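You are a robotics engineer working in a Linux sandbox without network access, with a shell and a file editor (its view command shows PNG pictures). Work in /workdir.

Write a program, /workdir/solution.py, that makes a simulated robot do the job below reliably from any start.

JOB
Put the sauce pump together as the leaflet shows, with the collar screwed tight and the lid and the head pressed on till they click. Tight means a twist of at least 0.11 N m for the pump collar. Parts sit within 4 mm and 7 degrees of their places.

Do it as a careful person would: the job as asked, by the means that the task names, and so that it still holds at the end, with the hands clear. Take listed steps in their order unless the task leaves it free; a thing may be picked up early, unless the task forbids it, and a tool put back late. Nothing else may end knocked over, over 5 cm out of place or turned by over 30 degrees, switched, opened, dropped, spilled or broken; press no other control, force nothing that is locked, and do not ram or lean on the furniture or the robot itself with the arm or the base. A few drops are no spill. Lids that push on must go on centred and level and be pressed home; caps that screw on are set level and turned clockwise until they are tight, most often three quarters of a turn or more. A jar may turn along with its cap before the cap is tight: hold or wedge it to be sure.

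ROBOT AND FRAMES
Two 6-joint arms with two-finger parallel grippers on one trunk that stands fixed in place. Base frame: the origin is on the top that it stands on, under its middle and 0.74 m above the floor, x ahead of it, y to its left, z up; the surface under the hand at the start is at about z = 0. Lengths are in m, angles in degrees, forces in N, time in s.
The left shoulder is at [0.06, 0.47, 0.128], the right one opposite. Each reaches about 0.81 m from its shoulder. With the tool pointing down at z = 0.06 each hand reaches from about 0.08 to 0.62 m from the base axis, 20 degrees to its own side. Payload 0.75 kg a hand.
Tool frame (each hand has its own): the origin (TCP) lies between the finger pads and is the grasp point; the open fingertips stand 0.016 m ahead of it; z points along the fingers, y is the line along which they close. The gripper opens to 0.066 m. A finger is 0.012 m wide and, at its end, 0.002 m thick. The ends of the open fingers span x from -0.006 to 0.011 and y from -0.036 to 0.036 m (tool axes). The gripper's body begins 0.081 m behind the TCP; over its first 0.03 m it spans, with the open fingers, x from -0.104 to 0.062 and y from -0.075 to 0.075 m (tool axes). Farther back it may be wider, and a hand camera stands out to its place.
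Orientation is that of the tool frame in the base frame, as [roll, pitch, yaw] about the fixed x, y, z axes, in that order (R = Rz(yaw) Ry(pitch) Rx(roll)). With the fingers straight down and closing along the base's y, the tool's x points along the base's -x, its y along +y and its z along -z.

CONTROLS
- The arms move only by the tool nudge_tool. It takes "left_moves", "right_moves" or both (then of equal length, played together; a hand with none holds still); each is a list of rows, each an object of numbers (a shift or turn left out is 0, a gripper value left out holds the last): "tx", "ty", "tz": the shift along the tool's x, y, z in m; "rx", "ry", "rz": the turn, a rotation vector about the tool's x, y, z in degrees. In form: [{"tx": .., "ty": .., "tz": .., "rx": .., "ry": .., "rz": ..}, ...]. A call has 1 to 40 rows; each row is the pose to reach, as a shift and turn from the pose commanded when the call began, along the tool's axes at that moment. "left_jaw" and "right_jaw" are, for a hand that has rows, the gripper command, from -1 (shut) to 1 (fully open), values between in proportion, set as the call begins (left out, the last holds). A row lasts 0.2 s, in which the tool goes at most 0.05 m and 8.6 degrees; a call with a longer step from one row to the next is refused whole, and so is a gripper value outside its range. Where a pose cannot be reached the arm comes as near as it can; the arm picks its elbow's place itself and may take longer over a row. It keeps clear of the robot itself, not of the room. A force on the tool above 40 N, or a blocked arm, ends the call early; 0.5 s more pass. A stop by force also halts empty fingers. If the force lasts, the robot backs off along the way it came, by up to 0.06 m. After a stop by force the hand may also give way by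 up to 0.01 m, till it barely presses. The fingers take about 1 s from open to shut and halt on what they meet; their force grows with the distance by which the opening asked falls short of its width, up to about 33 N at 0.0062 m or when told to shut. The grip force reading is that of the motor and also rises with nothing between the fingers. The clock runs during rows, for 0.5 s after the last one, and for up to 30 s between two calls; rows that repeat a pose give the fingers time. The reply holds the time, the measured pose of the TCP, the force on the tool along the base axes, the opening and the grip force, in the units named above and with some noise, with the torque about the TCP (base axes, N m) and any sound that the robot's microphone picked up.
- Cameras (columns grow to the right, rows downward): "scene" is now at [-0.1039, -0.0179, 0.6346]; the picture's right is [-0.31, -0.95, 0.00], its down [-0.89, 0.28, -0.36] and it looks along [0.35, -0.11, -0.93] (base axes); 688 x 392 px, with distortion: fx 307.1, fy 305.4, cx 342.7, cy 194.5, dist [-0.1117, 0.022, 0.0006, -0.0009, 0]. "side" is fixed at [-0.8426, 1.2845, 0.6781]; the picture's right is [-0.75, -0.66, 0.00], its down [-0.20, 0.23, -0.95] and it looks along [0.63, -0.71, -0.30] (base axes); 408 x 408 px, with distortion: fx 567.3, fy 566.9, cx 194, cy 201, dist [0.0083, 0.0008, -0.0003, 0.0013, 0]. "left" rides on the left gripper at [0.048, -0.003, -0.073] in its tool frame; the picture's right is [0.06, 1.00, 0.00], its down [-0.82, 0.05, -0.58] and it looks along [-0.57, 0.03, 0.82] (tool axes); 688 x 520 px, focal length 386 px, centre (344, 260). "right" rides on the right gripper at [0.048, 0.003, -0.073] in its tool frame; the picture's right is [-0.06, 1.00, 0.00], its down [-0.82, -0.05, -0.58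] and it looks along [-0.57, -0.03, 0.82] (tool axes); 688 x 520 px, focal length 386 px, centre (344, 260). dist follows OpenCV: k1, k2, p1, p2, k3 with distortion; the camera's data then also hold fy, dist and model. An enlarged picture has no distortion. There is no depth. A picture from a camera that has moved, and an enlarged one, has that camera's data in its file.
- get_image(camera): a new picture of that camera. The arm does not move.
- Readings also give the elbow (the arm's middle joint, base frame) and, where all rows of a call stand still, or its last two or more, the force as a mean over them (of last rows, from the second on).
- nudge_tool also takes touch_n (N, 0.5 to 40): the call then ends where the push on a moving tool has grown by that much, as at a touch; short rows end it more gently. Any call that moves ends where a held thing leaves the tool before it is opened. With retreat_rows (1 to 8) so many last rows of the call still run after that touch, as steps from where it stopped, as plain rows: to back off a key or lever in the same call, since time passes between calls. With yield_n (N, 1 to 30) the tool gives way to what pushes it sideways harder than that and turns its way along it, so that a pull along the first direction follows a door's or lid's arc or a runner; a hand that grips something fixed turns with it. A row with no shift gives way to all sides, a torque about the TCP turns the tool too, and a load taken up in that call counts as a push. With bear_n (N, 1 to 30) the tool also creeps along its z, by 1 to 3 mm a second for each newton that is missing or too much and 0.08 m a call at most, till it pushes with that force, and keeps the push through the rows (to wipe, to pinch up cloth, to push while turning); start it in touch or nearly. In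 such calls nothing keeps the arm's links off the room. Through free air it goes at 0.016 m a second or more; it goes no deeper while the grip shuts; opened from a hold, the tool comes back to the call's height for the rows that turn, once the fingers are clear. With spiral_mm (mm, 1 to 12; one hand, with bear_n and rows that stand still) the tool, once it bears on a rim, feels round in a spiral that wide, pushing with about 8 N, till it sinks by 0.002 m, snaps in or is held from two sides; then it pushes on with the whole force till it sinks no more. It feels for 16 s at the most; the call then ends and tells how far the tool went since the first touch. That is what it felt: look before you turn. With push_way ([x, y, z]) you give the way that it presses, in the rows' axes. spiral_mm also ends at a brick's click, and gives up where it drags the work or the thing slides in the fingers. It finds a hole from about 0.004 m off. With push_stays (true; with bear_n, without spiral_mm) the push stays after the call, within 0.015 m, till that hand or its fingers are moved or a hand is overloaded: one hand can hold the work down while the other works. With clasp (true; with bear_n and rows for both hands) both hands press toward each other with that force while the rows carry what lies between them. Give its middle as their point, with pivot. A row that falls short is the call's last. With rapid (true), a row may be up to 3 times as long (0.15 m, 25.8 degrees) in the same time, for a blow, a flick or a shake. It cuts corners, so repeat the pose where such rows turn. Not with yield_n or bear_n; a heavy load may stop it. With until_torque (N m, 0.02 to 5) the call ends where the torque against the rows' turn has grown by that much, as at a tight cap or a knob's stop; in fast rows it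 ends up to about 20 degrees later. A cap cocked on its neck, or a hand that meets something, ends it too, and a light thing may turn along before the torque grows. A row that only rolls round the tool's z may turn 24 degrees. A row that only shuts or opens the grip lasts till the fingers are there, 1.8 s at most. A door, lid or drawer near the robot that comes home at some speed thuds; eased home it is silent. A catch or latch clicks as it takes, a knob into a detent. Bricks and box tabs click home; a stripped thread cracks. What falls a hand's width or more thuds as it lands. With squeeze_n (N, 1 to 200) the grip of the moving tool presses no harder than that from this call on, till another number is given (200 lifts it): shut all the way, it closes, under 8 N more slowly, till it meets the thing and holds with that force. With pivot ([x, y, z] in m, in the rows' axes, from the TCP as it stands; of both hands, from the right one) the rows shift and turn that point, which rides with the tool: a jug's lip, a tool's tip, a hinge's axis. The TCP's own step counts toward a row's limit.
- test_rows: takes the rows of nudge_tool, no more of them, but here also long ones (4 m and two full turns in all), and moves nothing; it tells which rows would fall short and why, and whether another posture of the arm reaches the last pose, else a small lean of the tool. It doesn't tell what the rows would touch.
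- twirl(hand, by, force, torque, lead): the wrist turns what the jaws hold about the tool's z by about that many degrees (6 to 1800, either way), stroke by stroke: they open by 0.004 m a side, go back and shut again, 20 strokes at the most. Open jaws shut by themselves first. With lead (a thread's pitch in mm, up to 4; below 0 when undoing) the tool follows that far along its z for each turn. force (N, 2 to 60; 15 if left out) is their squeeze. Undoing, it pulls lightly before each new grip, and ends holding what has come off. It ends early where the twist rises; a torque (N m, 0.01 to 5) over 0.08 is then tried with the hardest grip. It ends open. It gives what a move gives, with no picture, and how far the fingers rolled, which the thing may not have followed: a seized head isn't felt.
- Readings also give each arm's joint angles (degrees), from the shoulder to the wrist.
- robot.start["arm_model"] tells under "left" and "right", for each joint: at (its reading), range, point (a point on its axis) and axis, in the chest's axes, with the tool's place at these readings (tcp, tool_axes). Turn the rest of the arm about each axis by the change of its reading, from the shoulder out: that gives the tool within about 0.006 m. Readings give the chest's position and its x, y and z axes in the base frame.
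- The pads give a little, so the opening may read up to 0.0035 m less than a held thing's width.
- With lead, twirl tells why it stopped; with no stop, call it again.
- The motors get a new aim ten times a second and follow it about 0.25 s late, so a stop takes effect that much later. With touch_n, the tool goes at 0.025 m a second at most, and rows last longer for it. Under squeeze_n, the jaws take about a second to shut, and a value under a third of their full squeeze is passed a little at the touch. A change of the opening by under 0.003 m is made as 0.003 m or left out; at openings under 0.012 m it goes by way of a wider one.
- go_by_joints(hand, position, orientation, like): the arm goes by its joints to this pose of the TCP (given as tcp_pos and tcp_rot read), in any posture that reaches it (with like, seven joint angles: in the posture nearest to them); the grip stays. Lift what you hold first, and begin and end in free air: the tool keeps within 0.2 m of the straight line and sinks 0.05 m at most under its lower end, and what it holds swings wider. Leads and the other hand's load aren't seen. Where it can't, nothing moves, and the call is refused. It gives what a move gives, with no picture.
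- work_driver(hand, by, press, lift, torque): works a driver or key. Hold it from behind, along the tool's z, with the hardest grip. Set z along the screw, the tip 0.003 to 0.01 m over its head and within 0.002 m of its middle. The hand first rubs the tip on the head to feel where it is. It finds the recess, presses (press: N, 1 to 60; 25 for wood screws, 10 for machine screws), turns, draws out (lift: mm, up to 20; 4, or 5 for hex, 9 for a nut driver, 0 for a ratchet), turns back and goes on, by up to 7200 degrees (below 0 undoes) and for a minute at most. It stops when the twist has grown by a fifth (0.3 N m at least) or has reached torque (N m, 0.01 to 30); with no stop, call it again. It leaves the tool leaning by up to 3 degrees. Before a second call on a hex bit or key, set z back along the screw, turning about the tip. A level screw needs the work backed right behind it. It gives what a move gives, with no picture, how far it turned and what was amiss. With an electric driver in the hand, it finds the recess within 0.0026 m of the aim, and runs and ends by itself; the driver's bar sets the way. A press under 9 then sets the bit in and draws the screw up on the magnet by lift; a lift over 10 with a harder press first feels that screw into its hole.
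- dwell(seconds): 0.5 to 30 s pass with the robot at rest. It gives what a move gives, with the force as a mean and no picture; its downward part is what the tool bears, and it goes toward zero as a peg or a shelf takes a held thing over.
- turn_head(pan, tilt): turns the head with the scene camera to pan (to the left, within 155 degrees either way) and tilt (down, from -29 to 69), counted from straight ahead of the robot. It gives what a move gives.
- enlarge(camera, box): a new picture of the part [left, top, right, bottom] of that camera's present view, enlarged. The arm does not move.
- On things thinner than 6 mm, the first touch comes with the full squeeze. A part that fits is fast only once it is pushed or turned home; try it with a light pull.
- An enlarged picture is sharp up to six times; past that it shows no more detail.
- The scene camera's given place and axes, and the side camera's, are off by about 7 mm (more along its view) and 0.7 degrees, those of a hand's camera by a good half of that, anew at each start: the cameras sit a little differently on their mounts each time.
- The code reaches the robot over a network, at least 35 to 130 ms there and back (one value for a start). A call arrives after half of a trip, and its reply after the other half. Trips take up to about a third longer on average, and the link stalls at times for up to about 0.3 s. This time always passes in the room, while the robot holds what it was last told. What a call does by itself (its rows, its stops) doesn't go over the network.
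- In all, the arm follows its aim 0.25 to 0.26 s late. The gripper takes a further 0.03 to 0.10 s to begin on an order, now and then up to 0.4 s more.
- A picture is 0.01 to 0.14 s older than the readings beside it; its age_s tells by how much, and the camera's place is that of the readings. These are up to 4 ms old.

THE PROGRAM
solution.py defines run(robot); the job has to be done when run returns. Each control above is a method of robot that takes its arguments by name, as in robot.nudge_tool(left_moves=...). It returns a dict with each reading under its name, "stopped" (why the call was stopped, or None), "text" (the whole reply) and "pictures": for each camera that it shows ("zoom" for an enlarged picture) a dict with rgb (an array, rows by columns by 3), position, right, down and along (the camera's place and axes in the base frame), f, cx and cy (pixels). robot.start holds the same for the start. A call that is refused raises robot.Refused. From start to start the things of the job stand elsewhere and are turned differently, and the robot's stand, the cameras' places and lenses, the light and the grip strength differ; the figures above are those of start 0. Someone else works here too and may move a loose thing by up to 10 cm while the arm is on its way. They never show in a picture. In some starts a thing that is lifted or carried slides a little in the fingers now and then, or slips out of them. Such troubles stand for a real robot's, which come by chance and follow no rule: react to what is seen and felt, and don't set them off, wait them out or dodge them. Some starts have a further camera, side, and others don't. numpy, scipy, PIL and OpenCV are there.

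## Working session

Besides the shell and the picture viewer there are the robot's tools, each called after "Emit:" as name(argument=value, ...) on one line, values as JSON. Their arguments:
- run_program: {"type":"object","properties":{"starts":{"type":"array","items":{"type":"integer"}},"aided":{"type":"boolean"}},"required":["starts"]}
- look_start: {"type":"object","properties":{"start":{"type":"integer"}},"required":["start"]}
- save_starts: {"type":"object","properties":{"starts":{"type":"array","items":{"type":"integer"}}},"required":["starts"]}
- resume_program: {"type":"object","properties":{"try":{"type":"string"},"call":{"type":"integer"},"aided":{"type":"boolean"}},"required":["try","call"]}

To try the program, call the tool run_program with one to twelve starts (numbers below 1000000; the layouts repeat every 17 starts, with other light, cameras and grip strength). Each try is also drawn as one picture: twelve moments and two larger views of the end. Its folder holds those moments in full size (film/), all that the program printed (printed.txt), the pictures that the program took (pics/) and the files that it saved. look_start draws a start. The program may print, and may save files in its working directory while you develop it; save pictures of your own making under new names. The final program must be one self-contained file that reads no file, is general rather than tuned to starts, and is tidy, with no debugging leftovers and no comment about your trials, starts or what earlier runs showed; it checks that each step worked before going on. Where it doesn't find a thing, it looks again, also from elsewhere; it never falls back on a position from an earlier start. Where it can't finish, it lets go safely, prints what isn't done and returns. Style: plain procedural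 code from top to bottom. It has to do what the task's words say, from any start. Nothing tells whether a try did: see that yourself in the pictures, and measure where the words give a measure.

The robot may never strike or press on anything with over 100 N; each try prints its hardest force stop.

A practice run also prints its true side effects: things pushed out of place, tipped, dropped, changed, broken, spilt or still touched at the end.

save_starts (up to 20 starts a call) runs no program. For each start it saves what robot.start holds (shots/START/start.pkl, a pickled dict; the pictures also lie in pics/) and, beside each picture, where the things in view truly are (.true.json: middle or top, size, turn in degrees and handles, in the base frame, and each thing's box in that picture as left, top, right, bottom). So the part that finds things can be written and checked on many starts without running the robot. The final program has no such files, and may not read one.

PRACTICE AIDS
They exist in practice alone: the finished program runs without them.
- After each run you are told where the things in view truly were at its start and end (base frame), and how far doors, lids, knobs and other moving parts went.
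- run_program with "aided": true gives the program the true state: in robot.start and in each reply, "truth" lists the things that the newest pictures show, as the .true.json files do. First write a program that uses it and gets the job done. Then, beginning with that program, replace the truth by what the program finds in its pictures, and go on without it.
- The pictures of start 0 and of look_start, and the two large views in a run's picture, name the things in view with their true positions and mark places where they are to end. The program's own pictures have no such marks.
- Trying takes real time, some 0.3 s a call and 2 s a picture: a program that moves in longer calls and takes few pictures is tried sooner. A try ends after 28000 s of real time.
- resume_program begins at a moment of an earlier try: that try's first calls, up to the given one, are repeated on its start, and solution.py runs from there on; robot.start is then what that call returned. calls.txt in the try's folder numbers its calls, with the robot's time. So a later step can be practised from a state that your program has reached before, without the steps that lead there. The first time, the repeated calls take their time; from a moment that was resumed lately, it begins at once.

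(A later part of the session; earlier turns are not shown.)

```bash
cd /workdir; cat src/60_look.py src/70_grasp.py
```

```text
# ---------------------------------------------------------------- looking

LENSES = {}  # camera -> its frame, focal length, centre and size
CUBE = np.c_[tuple(grid(*[(-1, 1)] * 3))]
SIGHT = unit(np.array([-0.3, 0, 0.954]))  # in the tool's axes: where a hand's camera sees past the fingers
# How far a thing may have gone unnoticed, as (mm, degrees): the pot, a loose part, a held part along the tool's axes.
SHIFTED = (1.5, 1.5, 0), 0
LOOSE = (2.5, 2.5, 0.7), 3
IN_FINGERS = (1.5, 0.3, 1.5), (0.7, 3, 0.7)


def camera_pose(picture):
    axes = np.c_[picture['right'], picture['down'], picture['along']]
    return pose(picture['position'], Rotation.from_matrix(axes).as_matrix())


def get_ready(robot):
    """Sets up the frames of the robot, and finds where each hand's camera sits from the fingers that it sees."""
    put('pole', pose(axes=spin(1, -11 * DEG)))
    for hand in SIDE:
        put(hand + ' base', pose((0.06, 0.47 * SIDE[hand], 0)))
        ARMS[hand] = dict(errors=np.zeros(15), doubt=np.diag(np.r_[LASTING, PASSING] ** 2), lead=SAG, push=0 * SAG)
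    note(robot.turn_head(pan=0, tilt=62))
    for camera in ('scene', *SIDE):
        picture = robot.get_image(camera=camera)['pictures'][camera]
        view = view_of(picture, camera + ' camera')
        LENSES[camera] = {key: view[key] for key in ('camera', 'f', 'centre', 'size')}
        put(view['camera'], camera_pose(picture), camera if camera in SIDE else None)
        if camera in SIDE:
            fit([view], [[camera]], {view['camera']: ((3, 2.5, 4), 0.4)})


def enlarge(robot, camera, box):
    return robot.enlarge(camera=camera, box=[int(round(side)) for side in box])['pictures']['zoom']


def look(robot, camera, place=(0, 0, 0), reach=10.0):
    """A view of what lies within reach of a place, as large as it will go; by default all that the camera sees."""
    lens = LENSES[camera]
    pixels = project(lens, place + 0.75 * reach * CUBE)
    size = lens['size'] * np.clip((np.ptp(pixels, axis=0) / lens['size']).max(), 0.2, 1)
    corner = np.clip(project(lens, place) - size / 2, 0, lens['size'] - size)
    return view_of(enlarge(robot, camera, np.r_[corner, corner + size]), lens['camera'])


def keep(view):
    """A view that stays good after its camera has moved on."""
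    put('earlier ' + view['camera'], world(view['camera']))
    return {**view, 'camera': 'earlier ' + view['camera']}


def overview(robot):
    """One sharp view of the whole table, pieced together from enlarged pictures of the scene camera."""
    f, centre, whole = 850, np.array([850, 420]), np.zeros((1020, 1700, 3), np.uint8)
    for left, top in zip(*grid((64, 395, 230), (58, 160, 262))):
        tile = enlarge(robot, 'scene', (left, top, left + 229, top + 130))
        scale = f / tile['f']
        warp = np.c_[scale * np.eye(2), centre - scale * np.array([tile['cx'], tile['cy']]) + (scale - 1) / 2]
        cv2.warpAffine(tile['rgb'], warp, whole.shape[1::-1], whole, borderMode=cv2.BORDER_TRANSPARENT)
    return make_view(whole, f, centre, 'scene camera')


def level_scene(view):
    """Corrects the height and the lean of the scene camera by the things that stand flat on the table."""
    flat = [name for name in FLAT[::-1] if name in FRAMES]
    doubts = {name: ((6, 6, 0), (0, 0, 1)) for name in flat}
    fit([view], [[name] for name in flat], {view['camera']: ((0, 0, 10), (0.7, 0.7, 0)), **doubts})


def holder(name):
    return next((hand for hand in SIDE if name in FRAMES and hand in ancestry(name)), None)


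def observe(views, name, doubt=(0, 0), others=()):
    """Fits the pot, the boards and then a thing to fresh views, and learns where the hands are.

    Each fit is tried several times and the best is kept. The thing may be off by its doubt or, if that fits clearly
    better, by four times as much; a held thing slides about the point that is gripped. The result tells how well
    each thing showed in each view.
    """
    hands = [hand for hand in SIDE if hand == holder(name) or any(hand in ancestry(view['camera']) for view in views)]
    anchors = [other for other in ('pot', *BOARDS) if other in FRAMES and other != name]
    groups = [[other for other in family(anchor) if other not in family(name)] for anchor in anchors]
    loose = holder(name) + ' grip' if holder(name) else name
    doubts = {**{anchor: ((1.5, 1.5, 0), (0, 0, 0.5 * (anchor != 'pot'))) for anchor in anchors},
              **{hand: hand_doubt(hand) for hand in hands}, 'scene camera': (0.5, 0.05), **dict(others), loose: doubt}

    def best_of(variants, groups, information):
        before, results = dict(FRAMES), []
        for count, (scale, phase) in enumerate(variants):
            FRAMES.update(before)
            put(name, world(name) @ pose(axes=spin(2, phase)), FRAMES[name][0])
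            wider = {**doubts, loose: [scale * np.array(part) for part in doubt]}
            quality, left = fit(np.roll(views, count), groups, wider, information)
            results.append((np.nansum(quality - 0.015 * scale), np.roll(quality, -count, 0), left, dict(FRAMES)))
        _, quality, left, frames = max(results, key=lambda result: result[0])
        FRAMES.update(frames)
        return np.nan_to_num(quality.T), left

    shown, information = best_of([(1, 0)] * len(views), groups, None) if anchors else ([], None)
    phases = np.arange(12) * 30 * DEG if name == 'spring' else np.zeros(2 * len(views))
    (quality,), _ = best_of(zip(*grid((1, 4), phases)), [family(name)], information)
    for hand in hands:
        learn(hand)
    return {**dict(zip(anchors, shown)), name: quality}


def post_camera(robot, hand, place, distances, elevations, prefer=lambda eyes: 0.0):
    """Takes a hand to where its camera has a clear sight of a place from one of the distances and elevations."""
    distance, elevation, azimuth, roll = grid(distances, np.array(elevations) * DEG, np.arange(0, 360, 12) * DEG,
                                              np.array([-30, 0, 30, 150, 180, 210]) * DEG)
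    facing = spin(2, azimuth) @ spin(1, np.pi / 2 + elevation) @ spin(2, roll)
    eyes = place - distance[:, None] * facing[:, :, 2]
    axes = facing @ spin(1, -np.arcsin(SIGHT[0]))
    cost, q = strain(hand, pose(eyes - axes @ FRAMES[hand + ' camera'][1][:3, 3], axes)[:, None])
    cost = cost + prefer(eyes) + 0.1 * norm(q[:, 0] - ARMS[hand]['q'], axis=1)
    for i in np.argsort(cost)[:min(300, np.isfinite(cost).sum())]:
        if clearance(hand, q[i], ARMS[hand]['width'])[0] > 0.025 and not hidden(place[None], eyes[i], (hand, *family('pot')))[0]:
            travel(robot, hand, q[i, 0])
            return True
    return False


def park(robot):
    for hand in sorted(SIDE, key=lambda hand: -world(hand)[2, 3]):
        travel(robot, hand, parked(hand))


def is_there(view, name):
    """Whether a known thing still lies where it did, as far as the view can tell."""
    before = world(name)
    if sum(len(outline(view, other)[0]) for other in family(name)) < 0.5 * len(outline(view, name, alone=True)[0]):
        return True
    doubt = (1.5, 1.5, 0), 0 if name in ('pot', 'ball') else 1
    if best_fit(view, name, [before], doubt, colour_of(view, name)) < LIKE_ENOUGH:
        put(name, before)
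        return False
    return True


def survey(robot):
    """Clears the view and brings the places of all loose things up to date."""
    park(robot)
    view = overview(robot)
    first = 'pot' not in FRAMES
    loose = [name for name in COLOUR if FRAMES.get(name, (None,))[0] is None]
    lost = [name for name in loose if name not in FRAMES or not is_there(view, name)]
    for name in set(lost) & set(FRAMES) - {'pot', 'leaflet'}:
        del FRAMES[name]
    for name in lost:
        if not find(view, name) and name == 'pot':
            hunt(robot, name)
        if name == 'pot' and first:
            level_scene(view)


def hunt(robot, name):
    """Searches for a thing with the hands' cameras, first where the scene camera cannot see."""
    spots = np.c_[tuple(grid(np.arange(-0.06, back_wall() - 0.04, 0.02), np.arange(-0.52, 0.53, 0.02), 0.016))]
    spots = spots[np.min([thing_distance(other, apply(inv(world(other)), spots)) for other in present()], 0) > 0.005]
    odds = (0.15 + hidden(spots, world('scene camera')[:3, 3])) * np.exp(-(norm(spots - (0.22, 0, 0), axis=1) / 0.3) ** 2)
    nearness = np.exp(-(cdist(spots, spots) / 0.07) ** 2)
    for _ in range(14):
        best = (nearness @ odds).argmax()
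        for hand in sorted(SIDE, key=lambda hand: -SIDE[hand] * spots[best, 1]):
            travel(robot, OTHER[hand], parked(OTHER[hand]))
            if post_camera(robot, hand, spots[best], (0.26, 0.32), (55, 70, 85), lambda eyes: -2 * eyes[:, 0]):
                view = look(robot, hand)
                if 'pot' in FRAMES and name != 'pot':
                    observe([view], 'pot', SHIFTED)
                if find(view, name):
                    return
                pixels = project(view, spots)
                inside = np.all((pixels > 40) & (pixels < view['size'] - 40), 1)
                odds[inside & ~hidden(spots, world(view['camera'])[:3, 3])] *= 0.1
                break
        odds *= 1 - 0.7 * nearness[best]
    raise Setback(f'the {name} is nowhere to be seen')


def read_label(robot):
    """Turns the frame of the pot so that its x axis points through the middle of the label."""
    middle = apply(world('pot'), 0.07 * UP)
    views = [look(robot, 'scene', middle, 0.1)]
    for hand in SIDE:
        side = unit(np.array([0.5, 0.87 * SIDE[hand], 0]))
        post_camera(robot, hand, middle, (0.24, 0.3), (25, 35, 45), lambda eyes: -3 * unit((eyes - middle) * [1, 1, 0]) @ side)
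        view = look(robot, hand, middle, 0.16)
        observe([view], 'pot', SHIFTED)
        views.append(keep(view))
        travel(robot, hand, parked(hand))
    put('pot', pose(world('pot')[:3, 3], spin(2, label_direction(views))))


def label_direction(views):
    """The steel mirrors the wood of the table, the label does not: its top edge is a step in colour."""
    angles = np.arange(360) * DEG
    outward = np.c_[np.cos(angles), np.sin(angles), 0 * angles]
    evidence = np.zeros(360)
    for view in views:
        eye, warmth = world(view['camera'])[:3, 3], []
        for height in (0.079, 0.082, 0.089, 0.092):
            P = world('pot')[:3, 3] + 0.048 * outward + height * UP
            column, row = project(view, P).round().astype(int).clip(0, view['size'] - 1).T
            red, green, _ = view['smooth'][row, column].T
            warmth.append(red / green)
        facing = (outward * unit(eye - P)).sum(1) * ~hidden(P + 0.001 * outward - 0.007 * UP, eye, SIDE)
        evidence += ramp(facing, 0.15, 0.5) * (ramp(np.array([-1, -1, 1, 1]) @ warmth / 2, 0.01, 0.06) - 0.5)
    return angles[((np.cos(angles[:, None] - angles) > np.cos(44.5 * DEG)) @ evidence).argmax()]


# ---------------------------------------------------------------- choosing grasps

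# In the leaflet's order: what a part goes onto, the heights on that and on the part that meet first, and how far
# the part then goes down (mm).
FITS = {'lid': ('pot', 118, 0, 14), 'barrel': ('lid', 40, 0, 115.4), 'ball': ('barrel', 130, -6.5, 124.5),
        'spring': ('barrel', 130, 0, 107.5), 'plunger': ('barrel', 130, 0, 32.5), 'collar': ('plunger', 100, 32, 58),
        'head': ('plunger', 100, 0, 15)}
INNER = ('barrel', 'ball', 'spring', 'plunger')
PRESSED = ('lid', 'head')
# The cylinders by which a part may be held: radius, lowest and highest point, and heights to aim at (mm).
GRIPS = {'lid': [(20, 19, 39, (27, 31, 35))], 'ball': [(6.5, 0, 0, (0,))],
         'barrel': [(14.5, 119, 129.5, (123, 126, 129)), (14.5, 70, 115, (88, 96, 102))],
         'spring': [(10.2, 0.5, 74.5, (5, 11, 25, 50, 64, 70))], 'plunger': [(6, 25, 98, (65, 80, 90))],
         'collar': [(24.8, 1, 33.5, (8, 17, 26))], 'head': [(19, 16.5, 27.5, (20, 23, 26)), (10.8, 1, 14, (4, 7))]}
PAD_MIDDLE = 4 * MM  # along the tool's x
STANDOFF = 0.045
GRASPS = {}


def grasps(name):
    """All sound ways to hold a part: the tool's poses in its frame, the widths, the points held, and the costs."""
    if name not in GRASPS:
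        rows = []
        for radius, low, high, heights in GRIPS[name]:
            height, tilt, depth = grid(np.array(heights) * MM, np.arange(-165, 181, 15) * DEG, np.array([12.5, 11, 6, 0]) * MM)
            tools = pose(height[:, None] * UP, spin(1, np.pi - tilt)) @ pose(-depth[:, None] * UP - [PAD_MIDDLE, 0, 0])
            x, _, z = apply(inv(tools), np.arange(low, high + 0.1, 0.5)[:, None] * MM * UP).transpose(2, 0, 1) / MM
            on_pad = (z > -12) & (z < 14) & (x > -0.17 * (15.7 - z)) & (x < 8.5 + 0.24 * (15.7 - z))
            length = on_pad.sum(1) / 2 + 10 * (name == 'ball')
            cost = 5 / (length + 0.1) + 4 / (15.7 - np.where(on_pad, z, 15).min(1)) + 0.6 * np.abs(tilt) * (name in PRESSED)
            for turn in pose(axes=spin(2, np.arange(0, 360, 15) * DEG)):
                spheres = hand_spheres((2 * radius + 3) * MM)
                if name == 'head' or not turn[1, 0] and turn[0, 0] > 0:
                    gap = thing_distance(name, apply(turn @ tools, spheres[:, :3]).reshape(-1, 3)).reshape(len(tools), -1)
                    sound = ((gap - spheres[:, 3]).min(1) > 1.3 * MM) & (length >= 5)
                rows.append((turn @ tools[sound], np.full(sound.sum(), 2 * radius * MM), height[sound], cost[sound]))
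        GRASPS[name] = [np.concatenate(column) for column in zip(*rows)]
    return GRASPS[name]


def opening(width):
    return np.minimum(width + 0.015, FULL_WIDTH)


def seat(name, depth):
    """The upright pose of a part that has gone a depth past the first meeting with what it goes onto."""
    guide, mouth, nose, way = FITS[name]
    place = apply(world(guide), mouth * MM * UP)
    share = np.clip(np.asarray(depth)[..., None] / (way * MM), 0, 1)
    aside = (world('pot')[:3, 3] - place) * [1, 1, 0]
    return pose(place + share * aside - (nose * MM + np.asarray(depth)[..., None]) * UP, world('pot')[:3, :3])


def hover_depth(name):
    return SKIN[name][:, 2].min() - FITS[name][2] * MM - 0.025


def turns(name):
    """The ways in which a part may be turned from its upright pose without any difference to the job."""
    if name == 'ball':
        azimuth, tilt, roll = grid(np.arange(0, 360, 30) * DEG, np.array([0, 15, 30, 45]) * DEG, np.arange(0, 360, 30) * DEG)
        return pose(axes=spin(2, azimuth) @ spin(1, tilt) @ spin(2, roll - azimuth))[(tilt > 0) | (azimuth == 0)]
    about = pose(axes=spin(2, np.arange(0, 1 if name == 'head' else 360, 15) * DEG))
    return np.concatenate([about, about @ pose(0.075 * UP, spin(0, np.pi))]) if name == 'spring' else about


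def placings(hand, name, grasp, width):
    """For a grasp and each of the part's turns: the cost of putting the part in, and the depth at which it is let go."""
    _, _, nose, way = FITS[name]
    tools = turns(name) @ grasp
    tips = hand_spheres(width)[np.r_[:15, len(FINGER):len(FINGER) + 15]]
    room = (apply(tools, tips[:, :3])[..., 2] - tips[:, 3]).min(1) - (nose + 1.5) * MM
    depth = np.minimum(room if name in INNER else np.inf, np.full(len(tools), way * MM))
    release = seat(name, depth) @ tools
    cost, q = strain(hand, np.stack([seat(name, hover_depth(name)) @ tools, release, release @ pose(-STANDOFF * UP)], 1))
    cost = cost + (way * MM - depth - (0.116 if name == 'ball' else 0)) / 0.02
    able = np.isfinite(cost)
    if able.any():
        cost[able] += crowding(hand, q[able], width + 0.008, (name, 'barrel') if name == 'ball' else (name,))
    return cost, depth


def placing_cost(hand, name, index, known):
    """The least cost of putting a part in with one of its grasps; those that differ only by a turn share it."""
    tools, widths, heights, _ = grasps(name)
    key = hand, index if name == 'head' else (*tools[index, 2].round(4), widths[index])
    if key not in known:
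        known[key] = placings(hand, name, tools[index], widths[index])[0].min()
    return known[key]


def picking_costs(hand, name):
    """The cost of taking a part from where it lies with each of its grasps."""
    tools, widths, _, cost = grasps(name)
    tools = world(name) @ tools
    effort, q = strain(hand, np.stack([tools @ pose(-STANDOFF * UP), tools, pose(STANDOFF * UP) @ tools], 1))
    cost = cost + effort + 0.15 * norm(q[:, 0] - ARMS[hand]['q'], axis=1).clip(None, 1)
    palms = apply(tools, PALM[:, :3])[..., 2] - PALM[:, 3]
    cost[palms.min(1) < 0.004] = np.inf
    able = np.isfinite(cost)
    if able.any():
        cost[able] += crowding(hand, q[able], opening(widths[able]))
    return cost


def plan_handover(giver, name, grasp, width):
    """For a part in one hand: the other hand's grasp, and the pose of the part at which the two meet; or None."""
    taker, known = OTHER[giver], {}
    tools, widths, _, costs = grasps(name)
    retreat = pose(-np.array([0, 0.015, STANDOFF])[:, None] * UP)

    def swept(tool, opened):
        spheres = hand_spheres(opened)
        return apply(tool @ retreat, spheres[:, :3]).reshape(-1, 3), np.tile(spheres[:, 3], len(retreat))

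    mine, sizes = swept(grasp, width + 0.008)
    options = []
    for index in RNG.permutation(len(tools))[:500]:
        theirs, radii = swept(tools[index], opening(widths[index]))
        gap = (cdist(mine, theirs) - sizes[:, None] - radii).min()
        if gap > 4 * MM:
            options.append((costs[index] + 6 * MM / gap, index))
    options = [(cost + placing_cost(taker, name, index, known), index) for cost, index in sorted(options)[:120]]
    meetings = pose(RNG.uniform((0.15, -0.25, 0.08), (0.42, 0.25, 0.36), (20000, 3)), Rotation.random(20000, RNG).as_matrix())
    giving, held = strain(giver, meetings[:, None] @ grasp @ retreat)
    able = np.isfinite(giving)
    meetings, giving, held = meetings[able], giving[able], held[able]
    for cost, index in sorted(options)[:12]:
        taking, q = strain(taker, meetings[:, None] @ tools[index] @ retreat)
        effort = cost + giving + taking + 2 * meetings[:, 2, 3]
        for i in np.argsort(effort)[:min(60, np.isfinite(effort).sum())]:
            if min(clearance(giver, held[i], width, (name, taker)).min(),
                   clearance(taker, q[i], FULL_WIDTH, (name, giver)).min()) > 0.029:
                return index, meetings[i]
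    return None


def choose_grasp(name, hands):
    """The hand and the grasp with which to take a part: one that also puts it in or, failing that, can pass it on."""
    best, known = (np.inf, None), {}
    costs = {hand: picking_costs(hand, name) for hand in hands}
    ranked = sorted((cost, hand, index) for hand in hands for index, cost in enumerate(costs[hand]) if np.isfinite(cost))
    for cost, hand, index in ranked:
        if cost + 0.3 > best[0]:
            break
        best = min(best, (cost + placing_cost(hand, name, index, known), (hand, index)), key=lambda pair: pair[0])
    if best[1]:
        return best[1]
    tools, widths, _, _ = grasps(name)
    for _, hand, index in ranked[:60:3]:
        if plan_handover(hand, name, tools[index], widths[index]):
            return hand, index
    raise Setback(f'no grasp of the {name} is within reach')
```

```bash
cd /workdir; cat src/80_take.py src/85_insert.py src/90_run.py; cat dev/dbg.py; cat dev/lg; cat tmp/lab.py
```

```text
# ---------------------------------------------------------------- taking and letting go

SEEN = 0.3  # the share of its edges that a thing shows at the least when it is where it was fitted
WELL_SEEN = 0.45


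def doubt_of(name):
    mm, degrees = IN_FINGERS if holder(name) else LOOSE
    return mm, 0 if name == 'ball' else degrees


def grip_of(name):
    """The pose of the tool in the frame of the part that it holds."""
    return inv(world(name)) @ world(holder(name))


def is_over_pot(name):
    return norm((world(name)[:3, 3] - world('pot')[:3, 3])[:2]) < 0.04 and world(name)[2, 3] > 0.02


def sight(robot, hand, name, earlier=()):
    """Makes sure of a part's pose with the camera of a hand that is near it, and gives that view."""
    views = [*earlier, *(look(robot, camera) for camera in dict.fromkeys([holder(name) or hand, hand]))]
    if observe(views, name, doubt_of(name))[name][-1] < SEEN:
        if not holder(name):
            del FRAMES[name]
        raise Setback(f'the {name} is not where it was')
    return keep(views[-1])


def close_on(robot, hand, name, index, view):
    """From the standoff, goes in to a grasp and shuts the fingers, which centre and square the part."""
    grasp, width, height, _ = (column[index] for column in grasps(name))
    point = apply(inv(grasp), height * UP)
    set_jaws(robot, hand, opening(width))
    settle(robot, hand, world(name) @ grasp @ pose(-0.8 * STANDOFF * UP), point, tolerances(UP, 3, 3, 3))
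    for tolerance in (2, 1):
        tool = world(name) @ grasp
        settle(robot, hand, tool, point, tolerances(tool[:3, 2], tolerance, 1.5 * tolerance, 2.5))
        if tolerance > 1:
            sight(robot, hand, name, [view])
    set_jaws(robot, hand, 0, squeeze_n=12 if name == 'ball' else 200)
    if not -0.005 < ARMS[hand]['width'] - width < 0.003:
        raise Setback(f'the fingers did not close on the {name}')
    held = inv(world(hand)) @ world(name) @ pose(height * UP)
    put(hand + ' grip', world(hand) @ pose(held[:3, 3]), hand)
    put(name, world(name), hand + ' grip')
    squared = np.r_[0, -held[1, 3], 0, np.cross(held[:3, 2], held[:3, 2] * [1, 0, 1])]
    put(hand + ' grip', world(hand) @ shifted(pose(held[:3, 3]), squared), hand)


def lift(robot, name):
    """Raises a held part straight up till it is clear of what it stood on or in."""
    hand, low = holder(name), apply(world(name), SKIN[name])[:, 2].min()
    top = max(apply(world(other), SKIN[other])[:, 2].max() for other in family('pot'))
    rise = top + 0.02 - low if is_over_pot(name) else STANDOFF + 0.01 - low
    if rise > 0.005:
        settle(robot, hand, pose(rise * UP) @ world(hand), 0 * UP, tolerances(UP, 6, 6, 5))


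def let_go(robot, hand):
    """Opens the fingers a little and draws them back along their length."""
    set_jaws(robot, hand, ARMS[hand]['width'] + 0.009)
    drive(robot, hand, straight(hand, world(hand) @ pose(-STANDOFF * UP)), 0.012)


def fetch(robot, name):
    """Picks a part up from where it lies. The grasp is chosen anew after each look from close by."""
    hands = SIDE
    for looked in (False, True, True, True):
        hand, index = choose_grasp(name, hands)
        standoff = world(name) @ grasps(name)[0][index] @ pose(-STANDOFF * UP)
        gap = twist_between(world(hand), standoff)
        if looked and norm(gap[:3]) < 0.02 and norm(gap[3:]) < 10 * DEG:
            break
        travel(robot, hand, inverse(hand, standoff))
        view, hands = sight(robot, hand, name), [hand]
    close_on(robot, hand, name, index, view)
    lift(robot, name)
    sight(robot, hand, name)


def hand_over(robot, name):
    """Passes a part to the other hand, which takes it so that it can be put in."""
    giver = holder(name)
    taker, plan = OTHER[giver], plan_handover(giver, name, grip_of(name), ARMS[giver]['width'])
    if not plan:
        set_down(robot, name)
        raise Setback(f'the {name} had to be taken anew')
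    index, meeting = plan
    travel(robot, taker, parked(taker))
    travel(robot, giver, inverse(giver, meeting @ grip_of(name)))
    for distance in (2 * STANDOFF, STANDOFF):
        q = inverse(taker, world(name) @ grasps(name)[0][index] @ pose(-distance * UP))
        if joint_margin(q) > 0 or distance == STANDOFF:
            travel(robot, taker, q)
            view = sight(robot, taker, name)
    close_on(robot, taker, name, index, view)
    let_go(robot, giver)
    travel(robot, giver, parked(giver))
    sight(robot, taker, name)


def set_down(robot, name):
    """Lays a held part on an open spot of the table."""
    hand = holder(name)
    poses = pose(RNG.uniform((0.1, -0.4, 0), (0.42, 0.4, 0), (1500, 3)), spin(2, RNG.uniform(0, 2 * np.pi, 1500)))
    resting = np.array([*resting_axes(name), world(name)[:3, :3]])
    poses = poses @ pose(axes=resting[RNG.integers(len(resting), size=1500)])
    poses[:, 2, 3] = 3 * MM - apply(poses, SKIN[name])[..., 2].min(1)
    tools = poses @ grip_of(name)
    cost, q = strain(hand, np.stack([pose(STANDOFF * UP) @ tools, tools, tools @ pose(-STANDOFF * UP)], 1))
    cost = cost + 1 - poses[:, 2, 2]
    for i in np.argsort(cost)[:np.isfinite(cost).sum()]:
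        flat = floor_distance(apply(poses[i], SKIN[name])).min() > 2.9 * MM
        if flat and clearance(hand, q[i], ARMS[hand]['width'] + 0.009).min() > 4 * MM and clearance(hand, q[i, :1], FULL_WIDTH) > 0.025:
            travel(robot, hand, q[i, 0])
            sight(robot, hand, name)
            settle(robot, hand, poses[i] @ grip_of(name), 0 * UP, tolerances(UP, 5, 2, 4))
            put(name, world(name))
            return let_go(robot, hand)
    raise Setback(f'there is no room to put the {name} down')


# ---------------------------------------------------------------- putting in

GAP = 5 * MM  # at which a part is lined up above its place
TIGHT_HEIGHT = 26.3 * MM  # of the screwed collar above the lid
WRIST_FRICTION = 0.11
TWIST = 0.22  # N m, twice what is asked for


def mouth_of(name):
    return apply(world(FITS[name][0]), FITS[name][1] * MM * UP)


def views_of_mouth(robot, name, cameras):
    return [look(robot, camera, mouth_of(name), 0.09 if name == 'lid' else 0.06) for camera in cameras]


def post_viewer(robot, hand, name):
    """Sets a free hand to watch the place of a part from the side; gives the cameras that now see it."""
    place = mouth_of(name) + GAP * UP
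    ahead = unit((place - world('scene camera')[:3, 3]) * [1, 1, 0])
    posted = post_camera(robot, hand, place, (0.19, 0.24), (15, 25, 35), lambda eyes: 0.8 * np.abs(unit(eyes - place) @ ahead))
    return ['scene'] + [hand] * posted


def watch(robot, name, cameras):
    """Brings the poses of a held part and of its place up to date."""
    guide = FITS[name][0]
    wobble = {} if guide == 'pot' else {guide: ((0.5, 0.5, 0.7), (0.3, 0.3, 0))}
    shown = observe(views_of_mouth(robot, name, cameras), name, doubt_of(name), wobble)
    if shown[name].max() < SEEN:
        raise Setback(f'the {name} is not seen in the fingers')
    if np.sort(shown['pot'])[-2] < SEEN:
        raise Setback('the pot is not where it was')


def aim(name, turn, depth):
    """The pose of the tool for a depth of the held part, and the part's nose in the tool's frame."""
    upright = inv(turn @ grip_of(name))
    return seat(name, depth) @ inv(upright), apply(upright, FITS[name][2] * MM * UP)


def line_up(robot, name, turn, cameras):
    """Brings the nose of a held part exactly over its place, looking again after each move."""
    hand = holder(name)
    for _ in range(7):
        watch(robot, name, cameras)
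        error = miss(hand, *aim(name, turn, -GAP))
        if norm(error[:2]) < 1.1 * MM and abs(error[2]) < 3.5 * MM and norm(error[3:5]) < 2 * DEG:
            return
        if error[2] < -0.012:
            settle(robot, hand, *aim(name, turn, -GAP - 0.007), tolerances(UP, 2, 3, 2))
        else:
            settle(robot, hand, *aim(name, turn, -GAP), tolerances(UP, 0.7, 2.5, 2))
    raise Setback(f'the {name} could not be lined up')


def sink(robot, name, turn, depth):
    """Lowers a held part to a depth. The arm is soft, so a part that catches is not pushed hard."""
    hand, (tool, nose) = holder(name), aim(name, turn, depth)
    if miss(hand, tool, nose)[2] < -0.016:
        drive(robot, hand, straight(hand, tool), 0.005)
    for most in (0.016, 0.005):
        short = -miss(hand, tool, nose)[2]
        if short > 0.003:
            near = pose(max(short - most, 0) * UP) @ tool
            drive(robot, hand, [trim(hand, near, nose, tolerances(UP, 0.4, 2, 2))[0]], 0.006)
    if miss(hand, tool, nose)[2] < -0.0045:
        raise Setback(f'the {name} does not go in')


def press(robot, name):
    """Pushes a held part straight down, ever harder, till it clicks."""
    hand = holder(name)
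    start = world(hand)
    for push in np.arange(6, 46, 2.5):
        tool = pose(np.r_[start[:2, 3], world(hand)[2, 3]], start[:3, :3])
        if name in CLICKED or drive(robot, hand, [inverse(hand, tool)], push=push, free=False)[hand + '_ft_force'][2] > 33:
            break
    drive(robot, hand, [ARMS[hand]['q']], free=False)
    if name not in CLICKED:
        raise Setback(f'the {name} did not click')


def insert(robot, name):
    """Lines a held part up with its place, lowers it and lets go."""
    for _ in range(2):
        hand = holder(name)
        cost, depths = placings(hand, name, grip_of(name), ARMS[hand]['width'])
        if np.isfinite(cost.min()):
            break
        hand_over(robot, name)
    else:
        raise Setback(f'the {name} cannot be put in as it is held')
    turn, last = turns(name)[cost.argmin()], depths[cost.argmin()]
    travel(robot, hand, inverse(hand, aim(name, turn, hover_depth(name))[0]))
    cameras = [hand, *post_viewer(robot, OTHER[hand], name)]
    line_up(robot, name, turn, cameras)
    CLICKED.discard(name)
    sink(robot, name, turn, min(7 * MM, last))
    if name in PRESSED:
        press(robot, name)
    elif last > 10 * MM:
        for depth in np.linspace(7 * MM, last, 2 + int(last / 0.026))[1:]:
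            watch(robot, name, cameras)
            sink(robot, name, turn, depth)
    put(name, world(name))
    let_go(robot, hand)


def is_seated(robot, name):
    """Looks whether a part that was let go over the pot sits in its place. If not, it is a loose thing again."""
    guide, _, _, way = FITS[name]
    near, far = sorted(SIDE, key=lambda hand: norm(world(hand)[:3, 3] - mouth_of(name)))
    home = seat(name, way * MM)
    if name in ('ball', 'spring'):
        put(name, home, guide)
        return shows_in_bore(robot, name)
    cameras = post_viewer(robot, far, name)
    if len(cameras) < 2 or hidden(mouth_of(name)[None] + GAP * UP, world('scene camera')[:3, 3], present())[0]:
        cameras += post_viewer(robot, near, name)[1:]
    put(name, home, 'lid' if name == 'collar' else guide)
    views = views_of_mouth(robot, name, dict.fromkeys([*cameras, near]))
    shown = np.sort(observe(views, name, ((0.7, 0.7, 2.5), 1.2))[name])[-2] > WELL_SEEN
    off = twist_between(home, world(name))
    if shown and norm(off[:3]) < 2.5 * MM and lean(world(name)) < 4 * DEG and (name in CLICKED or name not in PRESSED):
        return True
    put(name, world(name))
    if not shown:
        del FRAMES[name]
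    return False


def shows_in_bore(robot, name):
    """Looks straight down the barrel for the ball or the spring."""
    hand = min(SIDE, key=lambda hand: norm(shoulder_of(hand) - mouth_of('ball')))
    travel(robot, OTHER[hand], parked(OTHER[hand]))
    for _ in range(3):
        post_camera(robot, hand, mouth_of('ball'), (0.125, 0.14, 0.16), (90,))
        observe([look(robot, hand)], 'pot', SHIFTED)
        if norm((world(hand + ' camera')[:3, 3] - mouth_of('ball'))[:2]) < 0.005:
            break
    view = look(robot, hand, mouth_of('ball'), 0.02)
    observe([view], name, (0.5, 0))
    return True


def screw_collar(robot):
    """Takes the collar from straight above and turns it clockwise, stroke by stroke, till it is tight."""
    tools = world('lid') @ pose(0.06 * UP) @ pose(axes=spin(2, np.arange(0, 360, 10) * DEG) @ spin(1, np.pi))
    options = []
    for hand in SIDE:
        cost, q = strain(hand, np.stack([tools @ pose(-STANDOFF * UP), tools], 1))
        options += [(cost[i] + abs(q[i, 0, 5] + 50 * DEG), hand, i) for i in np.nonzero(np.isfinite(cost))[0]]
    if not options:
        raise Setback('the collar is out of reach')
    _, hand, i = min(options)
    travel(robot, OTHER[hand], parked(OTHER[hand]))
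    set_jaws(robot, hand, FULL_WIDTH)
    travel(robot, hand, inverse(hand, tools[i] @ pose(-STANDOFF * UP)))
    tight = False
    for _ in range(16):
        for _ in range(2):
            views = [look(robot, hand), look(robot, 'scene', mouth_of('barrel'), 0.09)]
            if observe(views, 'collar', ((0.3, 0.3, 1), (0.5, 0.5, 0)))['collar'].max() < SEEN:
                raise Setback('the collar is not where it was')
            tool = pose(apply(world('lid'), 0.06 * UP), tools[i, :3, :3])
            near = norm(miss(hand, tool, 0 * UP)[:3]) < 0.008
            if not tight:
                settle(robot, hand, tool, 0 * UP, tolerances(UP, 1.5 if near else 2.5, 3, 2))
            if near:
                break
        height = world('collar')[2, 3] - world('lid')[2, 3]
        if tight and height < TIGHT_HEIGHT + 1.5 * MM:
            return let_go(robot, hand)
        start = ARMS[hand]['q'][5]
        set_jaws(robot, hand, 0, squeeze_n=200)
        drive(robot, hand, [ARMS[hand]['q']], push=6, free=False)
        tight = bool(roll(robot, hand, 98, 2.5, until_torque=0.15)['stopped'])
        if tight:
            tight = any(roll(robot, hand, 0.7, 1)[hand + '_moment'][2] > WRIST_FRICTION + TWIST for _ in range(12))
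        drive(robot, hand, [ARMS[hand]['q']], free=False)
        set_jaws(robot, hand, 0.06)
        roll(robot, hand, (start - ARMS[hand]['q'][5]) / DEG, 12)
    raise Setback('the collar does not get tight')


# ---------------------------------------------------------------- the job

ATTEMPTS = 7


def get_bearings(robot):
    """Finds all things, and shows the pot to each hand's camera to learn the errors of that arm."""
    for hand in SIDE:
        drive(robot, hand, [parked(hand)])
    survey(robot)
    for hand in SIDE:
        post_camera(robot, hand, apply(world('pot'), 0.06 * UP), (0.33,), (45, 55, 65))
        observe([look(robot, hand)], 'pot', SHIFTED)


def install(robot, name):
    """One go at a part, from wherever it now is."""
    if name in FRAMES and not holder(name) and is_over_pot(name) and is_seated(robot, name):
        return
    survey(robot)
    if name == 'head':
        read_label(robot)
    if name not in FRAMES:
        hunt(robot, name)
    if not holder(name):
        fetch(robot, name)
    insert(robot, name)
    if not is_seated(robot, name):
        raise Setback(f'the {name} does not sit in its place')


def tighten(robot):
    survey(robot)
    screw_collar(robot)


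def recover(robot):
    """After a setback: feels what each hand still holds, and takes the hands out of tight places."""
    note(robot.dwell(seconds=1.5))
    for hand in SIDE:
        for name in family(hand):
            if ARMS[hand]['width'] < 0.005 or name in CLICKED:
                put(name, world(name))
                if not is_over_pot(name):
                    del FRAMES[name]
    for hand in sorted(SIDE, key=lambda hand: len(family(hand))):
        if family(hand):
            lift(robot, family(hand)[0])
        elif clearance(hand, ARMS[hand]['q'][None], ARMS[hand]['width'])[0] < 0.012:
            let_go(robot, hand)


def persist(robot, step, *arguments):
    """Tries a step till it has worked; tells whether it did."""
    for attempt in range(ATTEMPTS):
        for action in ([lambda: recover(robot)] if attempt else []) + [None]:
            try:
                if action is None:
                    step(robot, *arguments)
                    return True
                action()
            except (Setback, robot.Refused) as trouble:
                print(f'Setback: {trouble}')
    return False


def clear_away(robot):
    """Puts down whatever is still held and takes both hands away from the work."""
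    for hand in SIDE:
        for name in family(hand):
            set_down(robot, name)
    park(robot)


def run(robot):
    get_ready(robot)
    steps = [('finding the things', get_bearings)] + [(f'putting in the {name}', install, name) for name in FITS]
    steps.insert(-1, ('tightening the collar', tighten))
    while steps and persist(robot, *steps[0][1:]):
        steps.pop(0)
    if steps:
        persist(robot, recover)
    persist(robot, clear_away)
    print('Not done: ' + ', '.join(step[0] for step in steps) if steps else 'The sauce pump is put together.')
import pickle,time,sys,os,copy,traceback,functools
np.set_printoptions(precision=1,suppress=True,linewidth=200)
_LOG=open('log.txt','w'); _T0=time.time(); _S=dict(clock=0,n=0,calls=0,truth={},depth=0,pics=[])
_NAME={'sauce pot':'pot','pot lid':'lid','pump barrel':'barrel','valve ball':'ball','pump spring':'spring','pump plunger':'plunger','pump collar':'collar','pump head':'head'}
def _log(*a): print('%4.0f/%4.0f c%d'%(_S['clock'],time.time()-_T0,_S['calls']),' '*_S['depth'],*a,file=_LOG,flush=True)
def _short(v):
    if isinstance(v,(str,bool,int,np.integer)) or v is None: return str(v)
    if isinstance(v,float): return '%.3f'%v
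    if isinstance(v,(tuple,list)) and len(v)<4: return '('+','.join(_short(x) for x in v)+')'
    return '_'
_SAVE='fetch insert screw_collar hand_over install'.split()
def _trace(n):
    f=globals().get(n)
    if f is None: return
    def g(*a,**k):
        if n in _SAVE: pickle.dump((FRAMES,ARMS,LENSES,CLICKED),open('s%04d.pkl'%_S['calls'],'wb'))
        _log(n,*[s for s in map(_short,a) if s!='_']); _S['depth']+=1; t=time.process_time()
        try: r=f(*a,**k)
        except Setback as e:
            if not getattr(e,'seen',0): _log('!! SETBACK',e); e.seen=1
            raise
        finally: _S['depth']-=1
        if r is not None and _short(r)!='_': _log(' ->',n,_short(r),'cpu %.1f'%(time.process_time()-t))
        return r
    globals()[n]=g
for _n in 'survey fetch insert close_on press choose_grasp hand_over plan_handover hunt screw_collar read_label recover is_seated set_down install sink line_up clear_away lift'.split(): _trace(_n)
def _overlay(v,names,q):
    im=(255*(v['rgb'][:,:,::-1]/255.)**0.75).astype(np.uint8).copy()
    for n in names:
        for p in outline(v,n,9)[1]: cv2.circle(im,tuple(int(a) for a in p*8),8,(0,255,0),-1,cv2.LINE_AA,3)
    cv2.putText(im,v['camera']+' '+q,(4,14),0,0.5,(0,255,255)); out=np.zeros((520,688,3),np.uint8); out[:im.shape[0],:im.shape[1]]=im[:520,:688]; return out
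_observe=observe
def observe(views,name,doubt=(0,0),others=()):
    before={k:world(k) for k in FRAMES}; _S['n']+=1; t=time.process_time()
    pickle.dump((dict(FRAMES),copy.deepcopy(ARMS),[(v['camera'],v['f'],v['centre'],cv2.imencode('.jpg',v['rgb'],[1,93])[1]) for v in views],name,(doubt,others)),open('o%03d.pkl'%_S['n'],'wb')); pickle.dump(_S['truth'],open('t%03d.pkl'%_S['n'],'wb'))
    Q=_observe(views,name,doubt,others); q=Q[name]; t=time.process_time()-t
    mv=lambda k:(lambda w:'%s %s %.1f'%(k,w[:3]*1000,norm(w[3:])/DEG))(twist_between(before[k]@pose(MIDDLE.get(k,0*UP)),world(k)@pose(MIDDLE.get(k,0*UP))))
    tr=_S['truth'].get(name); err='' if not tr or name=='head' else 'err %s'%((apply(world(name),MIDDLE[name])-tr['centre']-(name!='pot')*(apply(world('pot'),MIDDLE['pot'])-_S['truth']['pot']['centre']))*1000)
    _log('obs',_S['n'],name,np.round(q*100).astype(int),'pot',np.round(Q.get('pot',0*q)*100).astype(int),'|',' | '.join(mv(k) for k in dict.fromkeys((name,'left','right','pot')) if k in before and norm(before[k]-world(k))>1e-5),err)
    cv2.imwrite('o%03d.jpg'%_S['n'],np.hstack([_overlay(v,present(FIXED),'%d %s %.2f'%(_S['n'],name,x)) for v,x in zip(views,q)]),[1,80])
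    return Q
_best_fit=best_fit
def best_fit(view,name,*a):
    r=_best_fit(view,name,*a); _S['score']=r; return r
_find=find
def find(view,name):
    r=_find(view,name); tr=_S['truth'].get(name)
    _log('find',name,r,'%.2f'%_S['score'],*([apply(world(name),MIDDLE[name])*1000,'lean %.0f'%(lean(world(name))/DEG)] if r else []),*(['true',tr['centre'],tr['tilt']] if tr else []))
    if not r or view['camera']!='scene camera': _S['n']+=1; pickle.dump((dict(FRAMES),copy.deepcopy(ARMS),[(view['camera'],view['f'],view['centre'],cv2.imencode('.jpg',view['rgb'],[1,93])[1])],name,None),open('o%03d.pkl'%_S['n'],'wb')); _log('  saved',_S['n'])
    return r
_label=label_direction
def label_direction(views):
    r=_label(views); _S['n']+=1; pickle.dump((dict(FRAMES),copy.deepcopy(ARMS),[(v['camera'],v['f'],v['centre'],cv2.imencode('.jpg',v['rgb'],[1,93])[1]) for v in views],'label',None),open('o%03d.pkl'%_S['n'],'wb'))
    _log('LABEL',_S['n'],'%.0f'%(r/DEG),'true',_S['truth'].get('pot',{'yaw':np.nan})['yaw']-90); return r
_roll=roll
def roll(robot,hand,degrees,step,**o):
    r=_roll(robot,hand,degrees,step,**o); t=_S['truth']
    if degrees>0: _log('roll %.1f q6 %.1f'%(degrees,ARMS[hand]['q'][5]/DEG),'M',r[hand+'_moment'],*(['collar',t['collar']['centre'][2],t['collar']['yaw'],'lid',t['lid']['yaw'],'pot',t['pot']['yaw']] if t else []))
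    return r
_settle=settle
def settle(robot,hand,tool,point,weights):
    c=_S['calls']; e=miss(hand,tool,point); _settle(robot,hand,tool,point,weights); f=miss(hand,tool,point)
    _log('settle',hand,e[:3]*1000,'%.1f'%(norm(e[3:])/DEG),'->',f[:3]*1000,'%.1f'%(norm(f[3:])/DEG),'in',_S['calls']-c)
_drive=drive
def drive(robot,hand,path,pace=0.033,push=0.0,free=True):
    a=world(hand); _S['path']=path; r=_drive(robot,hand,path,pace,push,free); g=forward(hand,path[-1])
    if push or pace>0.03 and free: _log('drive',hand,'n%d'%len(path),'push %.0f'%push,'want',(g-a)[:3,3]*1000,'short',(g-world(hand))[:3,3]*1000,'F',r[hand+'_ft_force'],'w %.1f'%(r[hand+'_width']*1000),*(['q',np.degrees(path[-1]).round()] if free else []))
    return r
_is_seated=is_seated
def is_seated(robot,name):
    r=_is_seated(robot,name)
    if name=='barrel' and r and _S['truth']: shows_in_bore(robot,'barrel')
    return r
class _Robot:
    def __init__(s,r): s.r=r; s.start=r.start; s.Refused=r.Refused
    def __getattr__(s,n):
        def call(**k):
            r=getattr(s.r,n)(**k); _S['calls']+=1; _S['clock']=r.get('clock',_S['clock'])
            for t in r.get('truth',()):
                if t['name'] in _NAME:
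                    m=_NAME[t['name']]; o=_S['truth'].get(m); _S['truth'][m]=t
                    if m not in ('ball','spring','collar') and not (m in FRAMES and holder(m)) and (o is None or norm(np.subtract(o['centre'],t['centre']))>0.0015 or abs(o['tilt']-t['tilt'])>1.5 or abs(o['yaw']-t['yaw'])>3) and _S['calls']>20: _log('   truth',m,t['centre'],'yaw',t['yaw'],'tilt',t['tilt'])
            extra=[l for l in r.get('text','').split('\n') if n not in('enlarge','get_image') and l and not l.startswith(('clock','left_','right_','chest','head pan','left joints','right joints'))]
            if extra or r.get('stopped'): _log('   TEXT',n,extra,r.get('stopped'))
            if any(x.endswith('_jaw') for x in k): _log('jaws',{x:round(v,2) for x,v in k.items() if not x.endswith('moves')},r['left_width'],r['right_width'])
            return r
        return call
_run=run
def run(robot):
    try: globals().get('experiment',_run)(_Robot(robot))
    except Exception: _log(traceback.format_exc()); print(traceback.format_exc()[-200:])
    _log('FINAL',*['%s %s y%s t%s;'%(k,t['centre'],t['yaw'],t['tilt']) for k,t in _S['truth'].items()]); _log('END'); print('real %.0f s, cpu %.0f s'%(time.time()-_T0,time.process_time()))
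#!/bin/bash
# usage: lg RUN FROMCALL TOCALL [exclude-regex] [width]
awk -v a=$2 -v b=$3 '{ if (match($0,/ c[0-9]+ /)) c=substr($0,RSTART+2,RLENGTH-3)+0; if (c>=a && c<=b) print }' /workdir/runs/$1/log.txt | grep -v -E "${4:-jaws|choose_grasp}" | sed -E 's/^ *[0-9]+\/ *[0-9]+ //; s/ +/ /g; s/\[ /[/g; s/\(the readings.*//; s/; the commanded.*//' | cut -c1-${5:-170}
import sys; sys.path.insert(0,'/workdir/dev')
from tools import *
import pickle,glob,re
def load(f):
    F,A,V,n,d=pickle.load(open(f,'rb')); FRAMES.clear(); FRAMES.update(F); ARMS.update(A)
    return [make_view(cv2.imdecode(j,1),f_,c+0.5,cam) for cam,f_,c,j in V],n,d
if __name__=='__main__':
  ims=[]
  for run,yaw in (('016_start1',126),('016_start5',33),('016_start13',-94)):
    row=[]
    for o in (1,2):
        V,n,d=load(f'/workdir/runs/{run}/o{o:03d}.pkl'); observe(V,n,d); v=V[0]
        az,z=np.meshgrid((np.arange(360)-180+yaw-90)*DEG,np.arange(118,16,-1.0)*MM)
        P=np.stack([0.048*np.cos(az),0.048*np.sin(az),z],-1).reshape(-1,3)+world('pot')[:3,3]
        px=project(v,P).reshape(*az.shape,2).astype(np.float32); im=cv2.remap(v['rgb'],px,None,cv2.INTER_LINEAR)
        eye=world(v['camera'])[:3,3]; face=(np.stack([np.cos(az),np.sin(az),0*az],-1).reshape(-1,3)*unit(eye-P)).sum(1).reshape(az.shape)>0.1
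        im[~face]=0; im[:8,180]=(0,255,0); row.append(cv2.resize(im[:,:,::-1],None,fx=2,fy=2))
    ims.append(np.hstack(row))
  cv2.imwrite('/workdir/tmp/a.png',np.vstack(ims))
```

```bash
cd /workdir; ls runs | tail -12; for s in 0 2 7; do echo == $s; grep -n -m1 -i "refus" runs/020_start$s/calls.txt; tail -n 3 runs/020_start$s/calls.txt | cut -c1-300;  tail -n 30 runs/020_start$s/log.txt | cut -c1-200 | head -12; done
```

```text
019_start1
019_start13
019_start5
019_start9
020_start0
020_start10
020_start11
020_start14
020_start2
020_start3
020_start4
020_start7
== 0
303 451.0 s nudge_tool
304 453.5 s dwell
305 454.5 s nudge_tool
 421/ 587 c285   jaws {'right_jaw': 1.0} 0.047 0.0653
 421/ 587 c285  recover
 424/ 588 c287   jaws {'right_jaw': 1.0} 0.047 0.0653
 424/ 588 c287  recover
 428/ 590 c289   jaws {'right_jaw': 1.0} 0.047 0.0653
 428/ 590 c289  recover
 431/ 591 c291   jaws {'right_jaw': 1.0} 0.047 0.0653
 431/ 592 c291  recover
 434/ 593 c293   jaws {'right_jaw': 1.0} 0.047 0.0653
 434/ 593 c293  clear_away
 434/ 593 c293  recover
 437/ 595 c295   jaws {'right_jaw': 1.0} 0.047 0.0653
== 2
391 541.5 s nudge_tool
392 543.7 s dwell
393 544.7 s nudge_tool
 511/ 684 c372  recover
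 514/ 685 c374   jaws {'right_jaw': 1.0} 0.0472 0.0646
 514/ 685 c374  recover
 518/ 686 c376   jaws {'right_jaw': 1.0} 0.0472 0.0646
 518/ 687 c376  recover
 521/ 688 c378   jaws {'right_jaw': 1.0} 0.0472 0.0646
 521/ 688 c378  recover
 524/ 689 c380   jaws {'right_jaw': 1.0} 0.0472 0.0646
 524/ 689 c380  clear_away
 525/ 690 c381   drive left n1 push 0 want [ 2.7 -3.2 -4.3] short [-0.5 -0.8  0.6] F [-3.6, 2.8, -3.7] w 47.2 q [-25. -22. 100.   0. 100.   0.]
 525/ 691 c381  recover
 528/ 692 c383   jaws {'right_jaw': 1.0} 0.0472 0.0646
== 7
317 456.5 s dwell
318 459.2 s dwell
319 461.5 s dwell
 448/ 601 c314   lift spring
 448/ 601 c314  clear_away
 448/ 601 c314   set_down spring
 448/ 603 c314  recover
 451/ 605 c315      TEXT dwell ['stops so far: 3, the hardest at 55 N'] None
 451/ 605 c315   lift spring
 451/ 606 c315  clear_away
 451/ 606 c315   set_down spring
 451/ 606 c315  recover
 454/ 608 c316      TEXT dwell ['stops so far: 3, the hardest at 55 N'] None
 454/ 608 c316   lift spring
 454/ 608 c316  clear_away
```

```bash
cd /workdir; for s in 0 2 7; do echo == $s; grep -n -m3 "farther" runs/020_start$s/printed.txt | cut -c1-250; done; dev/lg 020_start0 215 262 'choose_grasp' 200 | tail -32
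```

```text
== 0
2:Setback: row 1 steps farther than a row can; nothing moved
3:Setback: row 1 steps farther than a row can; nothing moved
4:Setback: row 1 steps farther than a row can; nothing moved
== 2
7:Setback: row 1 steps farther than a row can; nothing moved
8:Setback: row 1 steps farther than a row can; nothing moved
9:Setback: row 1 steps farther than a row can; nothing moved
== 7
5:Setback: row 1 steps farther than a row can; nothing moved
6:Setback: row 1 steps farther than a row can; nothing moved
7:Setback: row 1 steps farther than a row can; nothing moved
c233 truth barrel [0.213, -0.044, 0.094] yaw -63.0 tilt 0
c233 drive right n1 push 0 want [20. -11.5 -12.4] short [-1.2 -0.8 -6.9] F [4.4, 7.1, 4.4] w 20.8 q [60. 23. 65. 17. 97. 74.]
c234 obs 45 pot [78] pot [78] | pot [-0.4 0.7 0. ] 0.0 | right [0. 1.3 -0.2] 0.5 err [-1. 4.4 -0. ]
c235 obs 46 ball [69] pot [45] | ball [-0.4 -0.1 -0.2] 0.0 | right [-0. -0. 0.1] 0.1 | pot [0. 0.1 0. ] 0.0 err [0.5 -0.2 0.9]
c235 -> is_seated True cpu 0.7
c235 install spring
c235 survey
c236 drive right n1 push 0 want [44. -321.1 83.5] short [4.7 0.4 -2.6] F [5.3, 3.4, 4.5] w 20.8 q [25. -22. 100. 0. 100. 0.]
c245 fetch spring
c246 drive right n2 push 0 want [-174.9 107.7 -230.6] short [5.7 1.3 -1. ] F [2.0, 6.1, 0.3] w 20.8 q [93. -17. 143. -18. 56. -79.]
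c247 obs 47 spring [52] pot [0] | spring [-1.7 -0.1 -0.1] 119.3 | right [-0.2 -0.2 -0.6] 0.8 err [2.3 -1.7 0. ]
c247 close_on right spring 6763
c248 jaws {'right_jaw': 0.07} 0.047 0.0356
c249 settle right [7. 1.9 -8.9] 1.7 -> [0.6 1.1 0.9] 0.9 in 1
c250 settle right [9.6 1.5 -34. ] 0.9 -> [-1.3 0.3 -0.6] 0.4 in 1
c251 obs 48 spring [53 50] pot [0 0] | spring [0.4 -0.3 0.1] 28.6 | right [-1.1 -0.3 -0.4] 0.3 err [2.8 -2. 0.1]
c253 TEXT nudge_tool ["right hand out of reach, approached as far as the arm can: row 21 (row 21: the arm would meet the robot's body; short by 0.004 m and 3.0 degrees)"] None
c254 TEXT nudge_tool ["right hand out of reach, approached as far as the arm can: row 6 (row 6: the arm would meet the robot's body; short by 0.001 m and 4.0 degrees)"] None
c254 recover
c256 jaws {'right_jaw': 0.35} 0.047 0.0443
c256 install spring
c256 survey
c256 recover
c258 jaws {'right_jaw': 0.62} 0.047 0.0529
c259 TEXT nudge_tool ["right hand out of reach, approached as far as the arm can: row 1 (row 1: the arm would meet the robot's body; short by 0.027 m and 8.0 degrees)"] None
c259 install spring
c259 survey
c259 recover
c261 jaws {'right_jaw': 0.88} 0.047 0.0613
c261 install spring
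c261 survey
c261 recover
```

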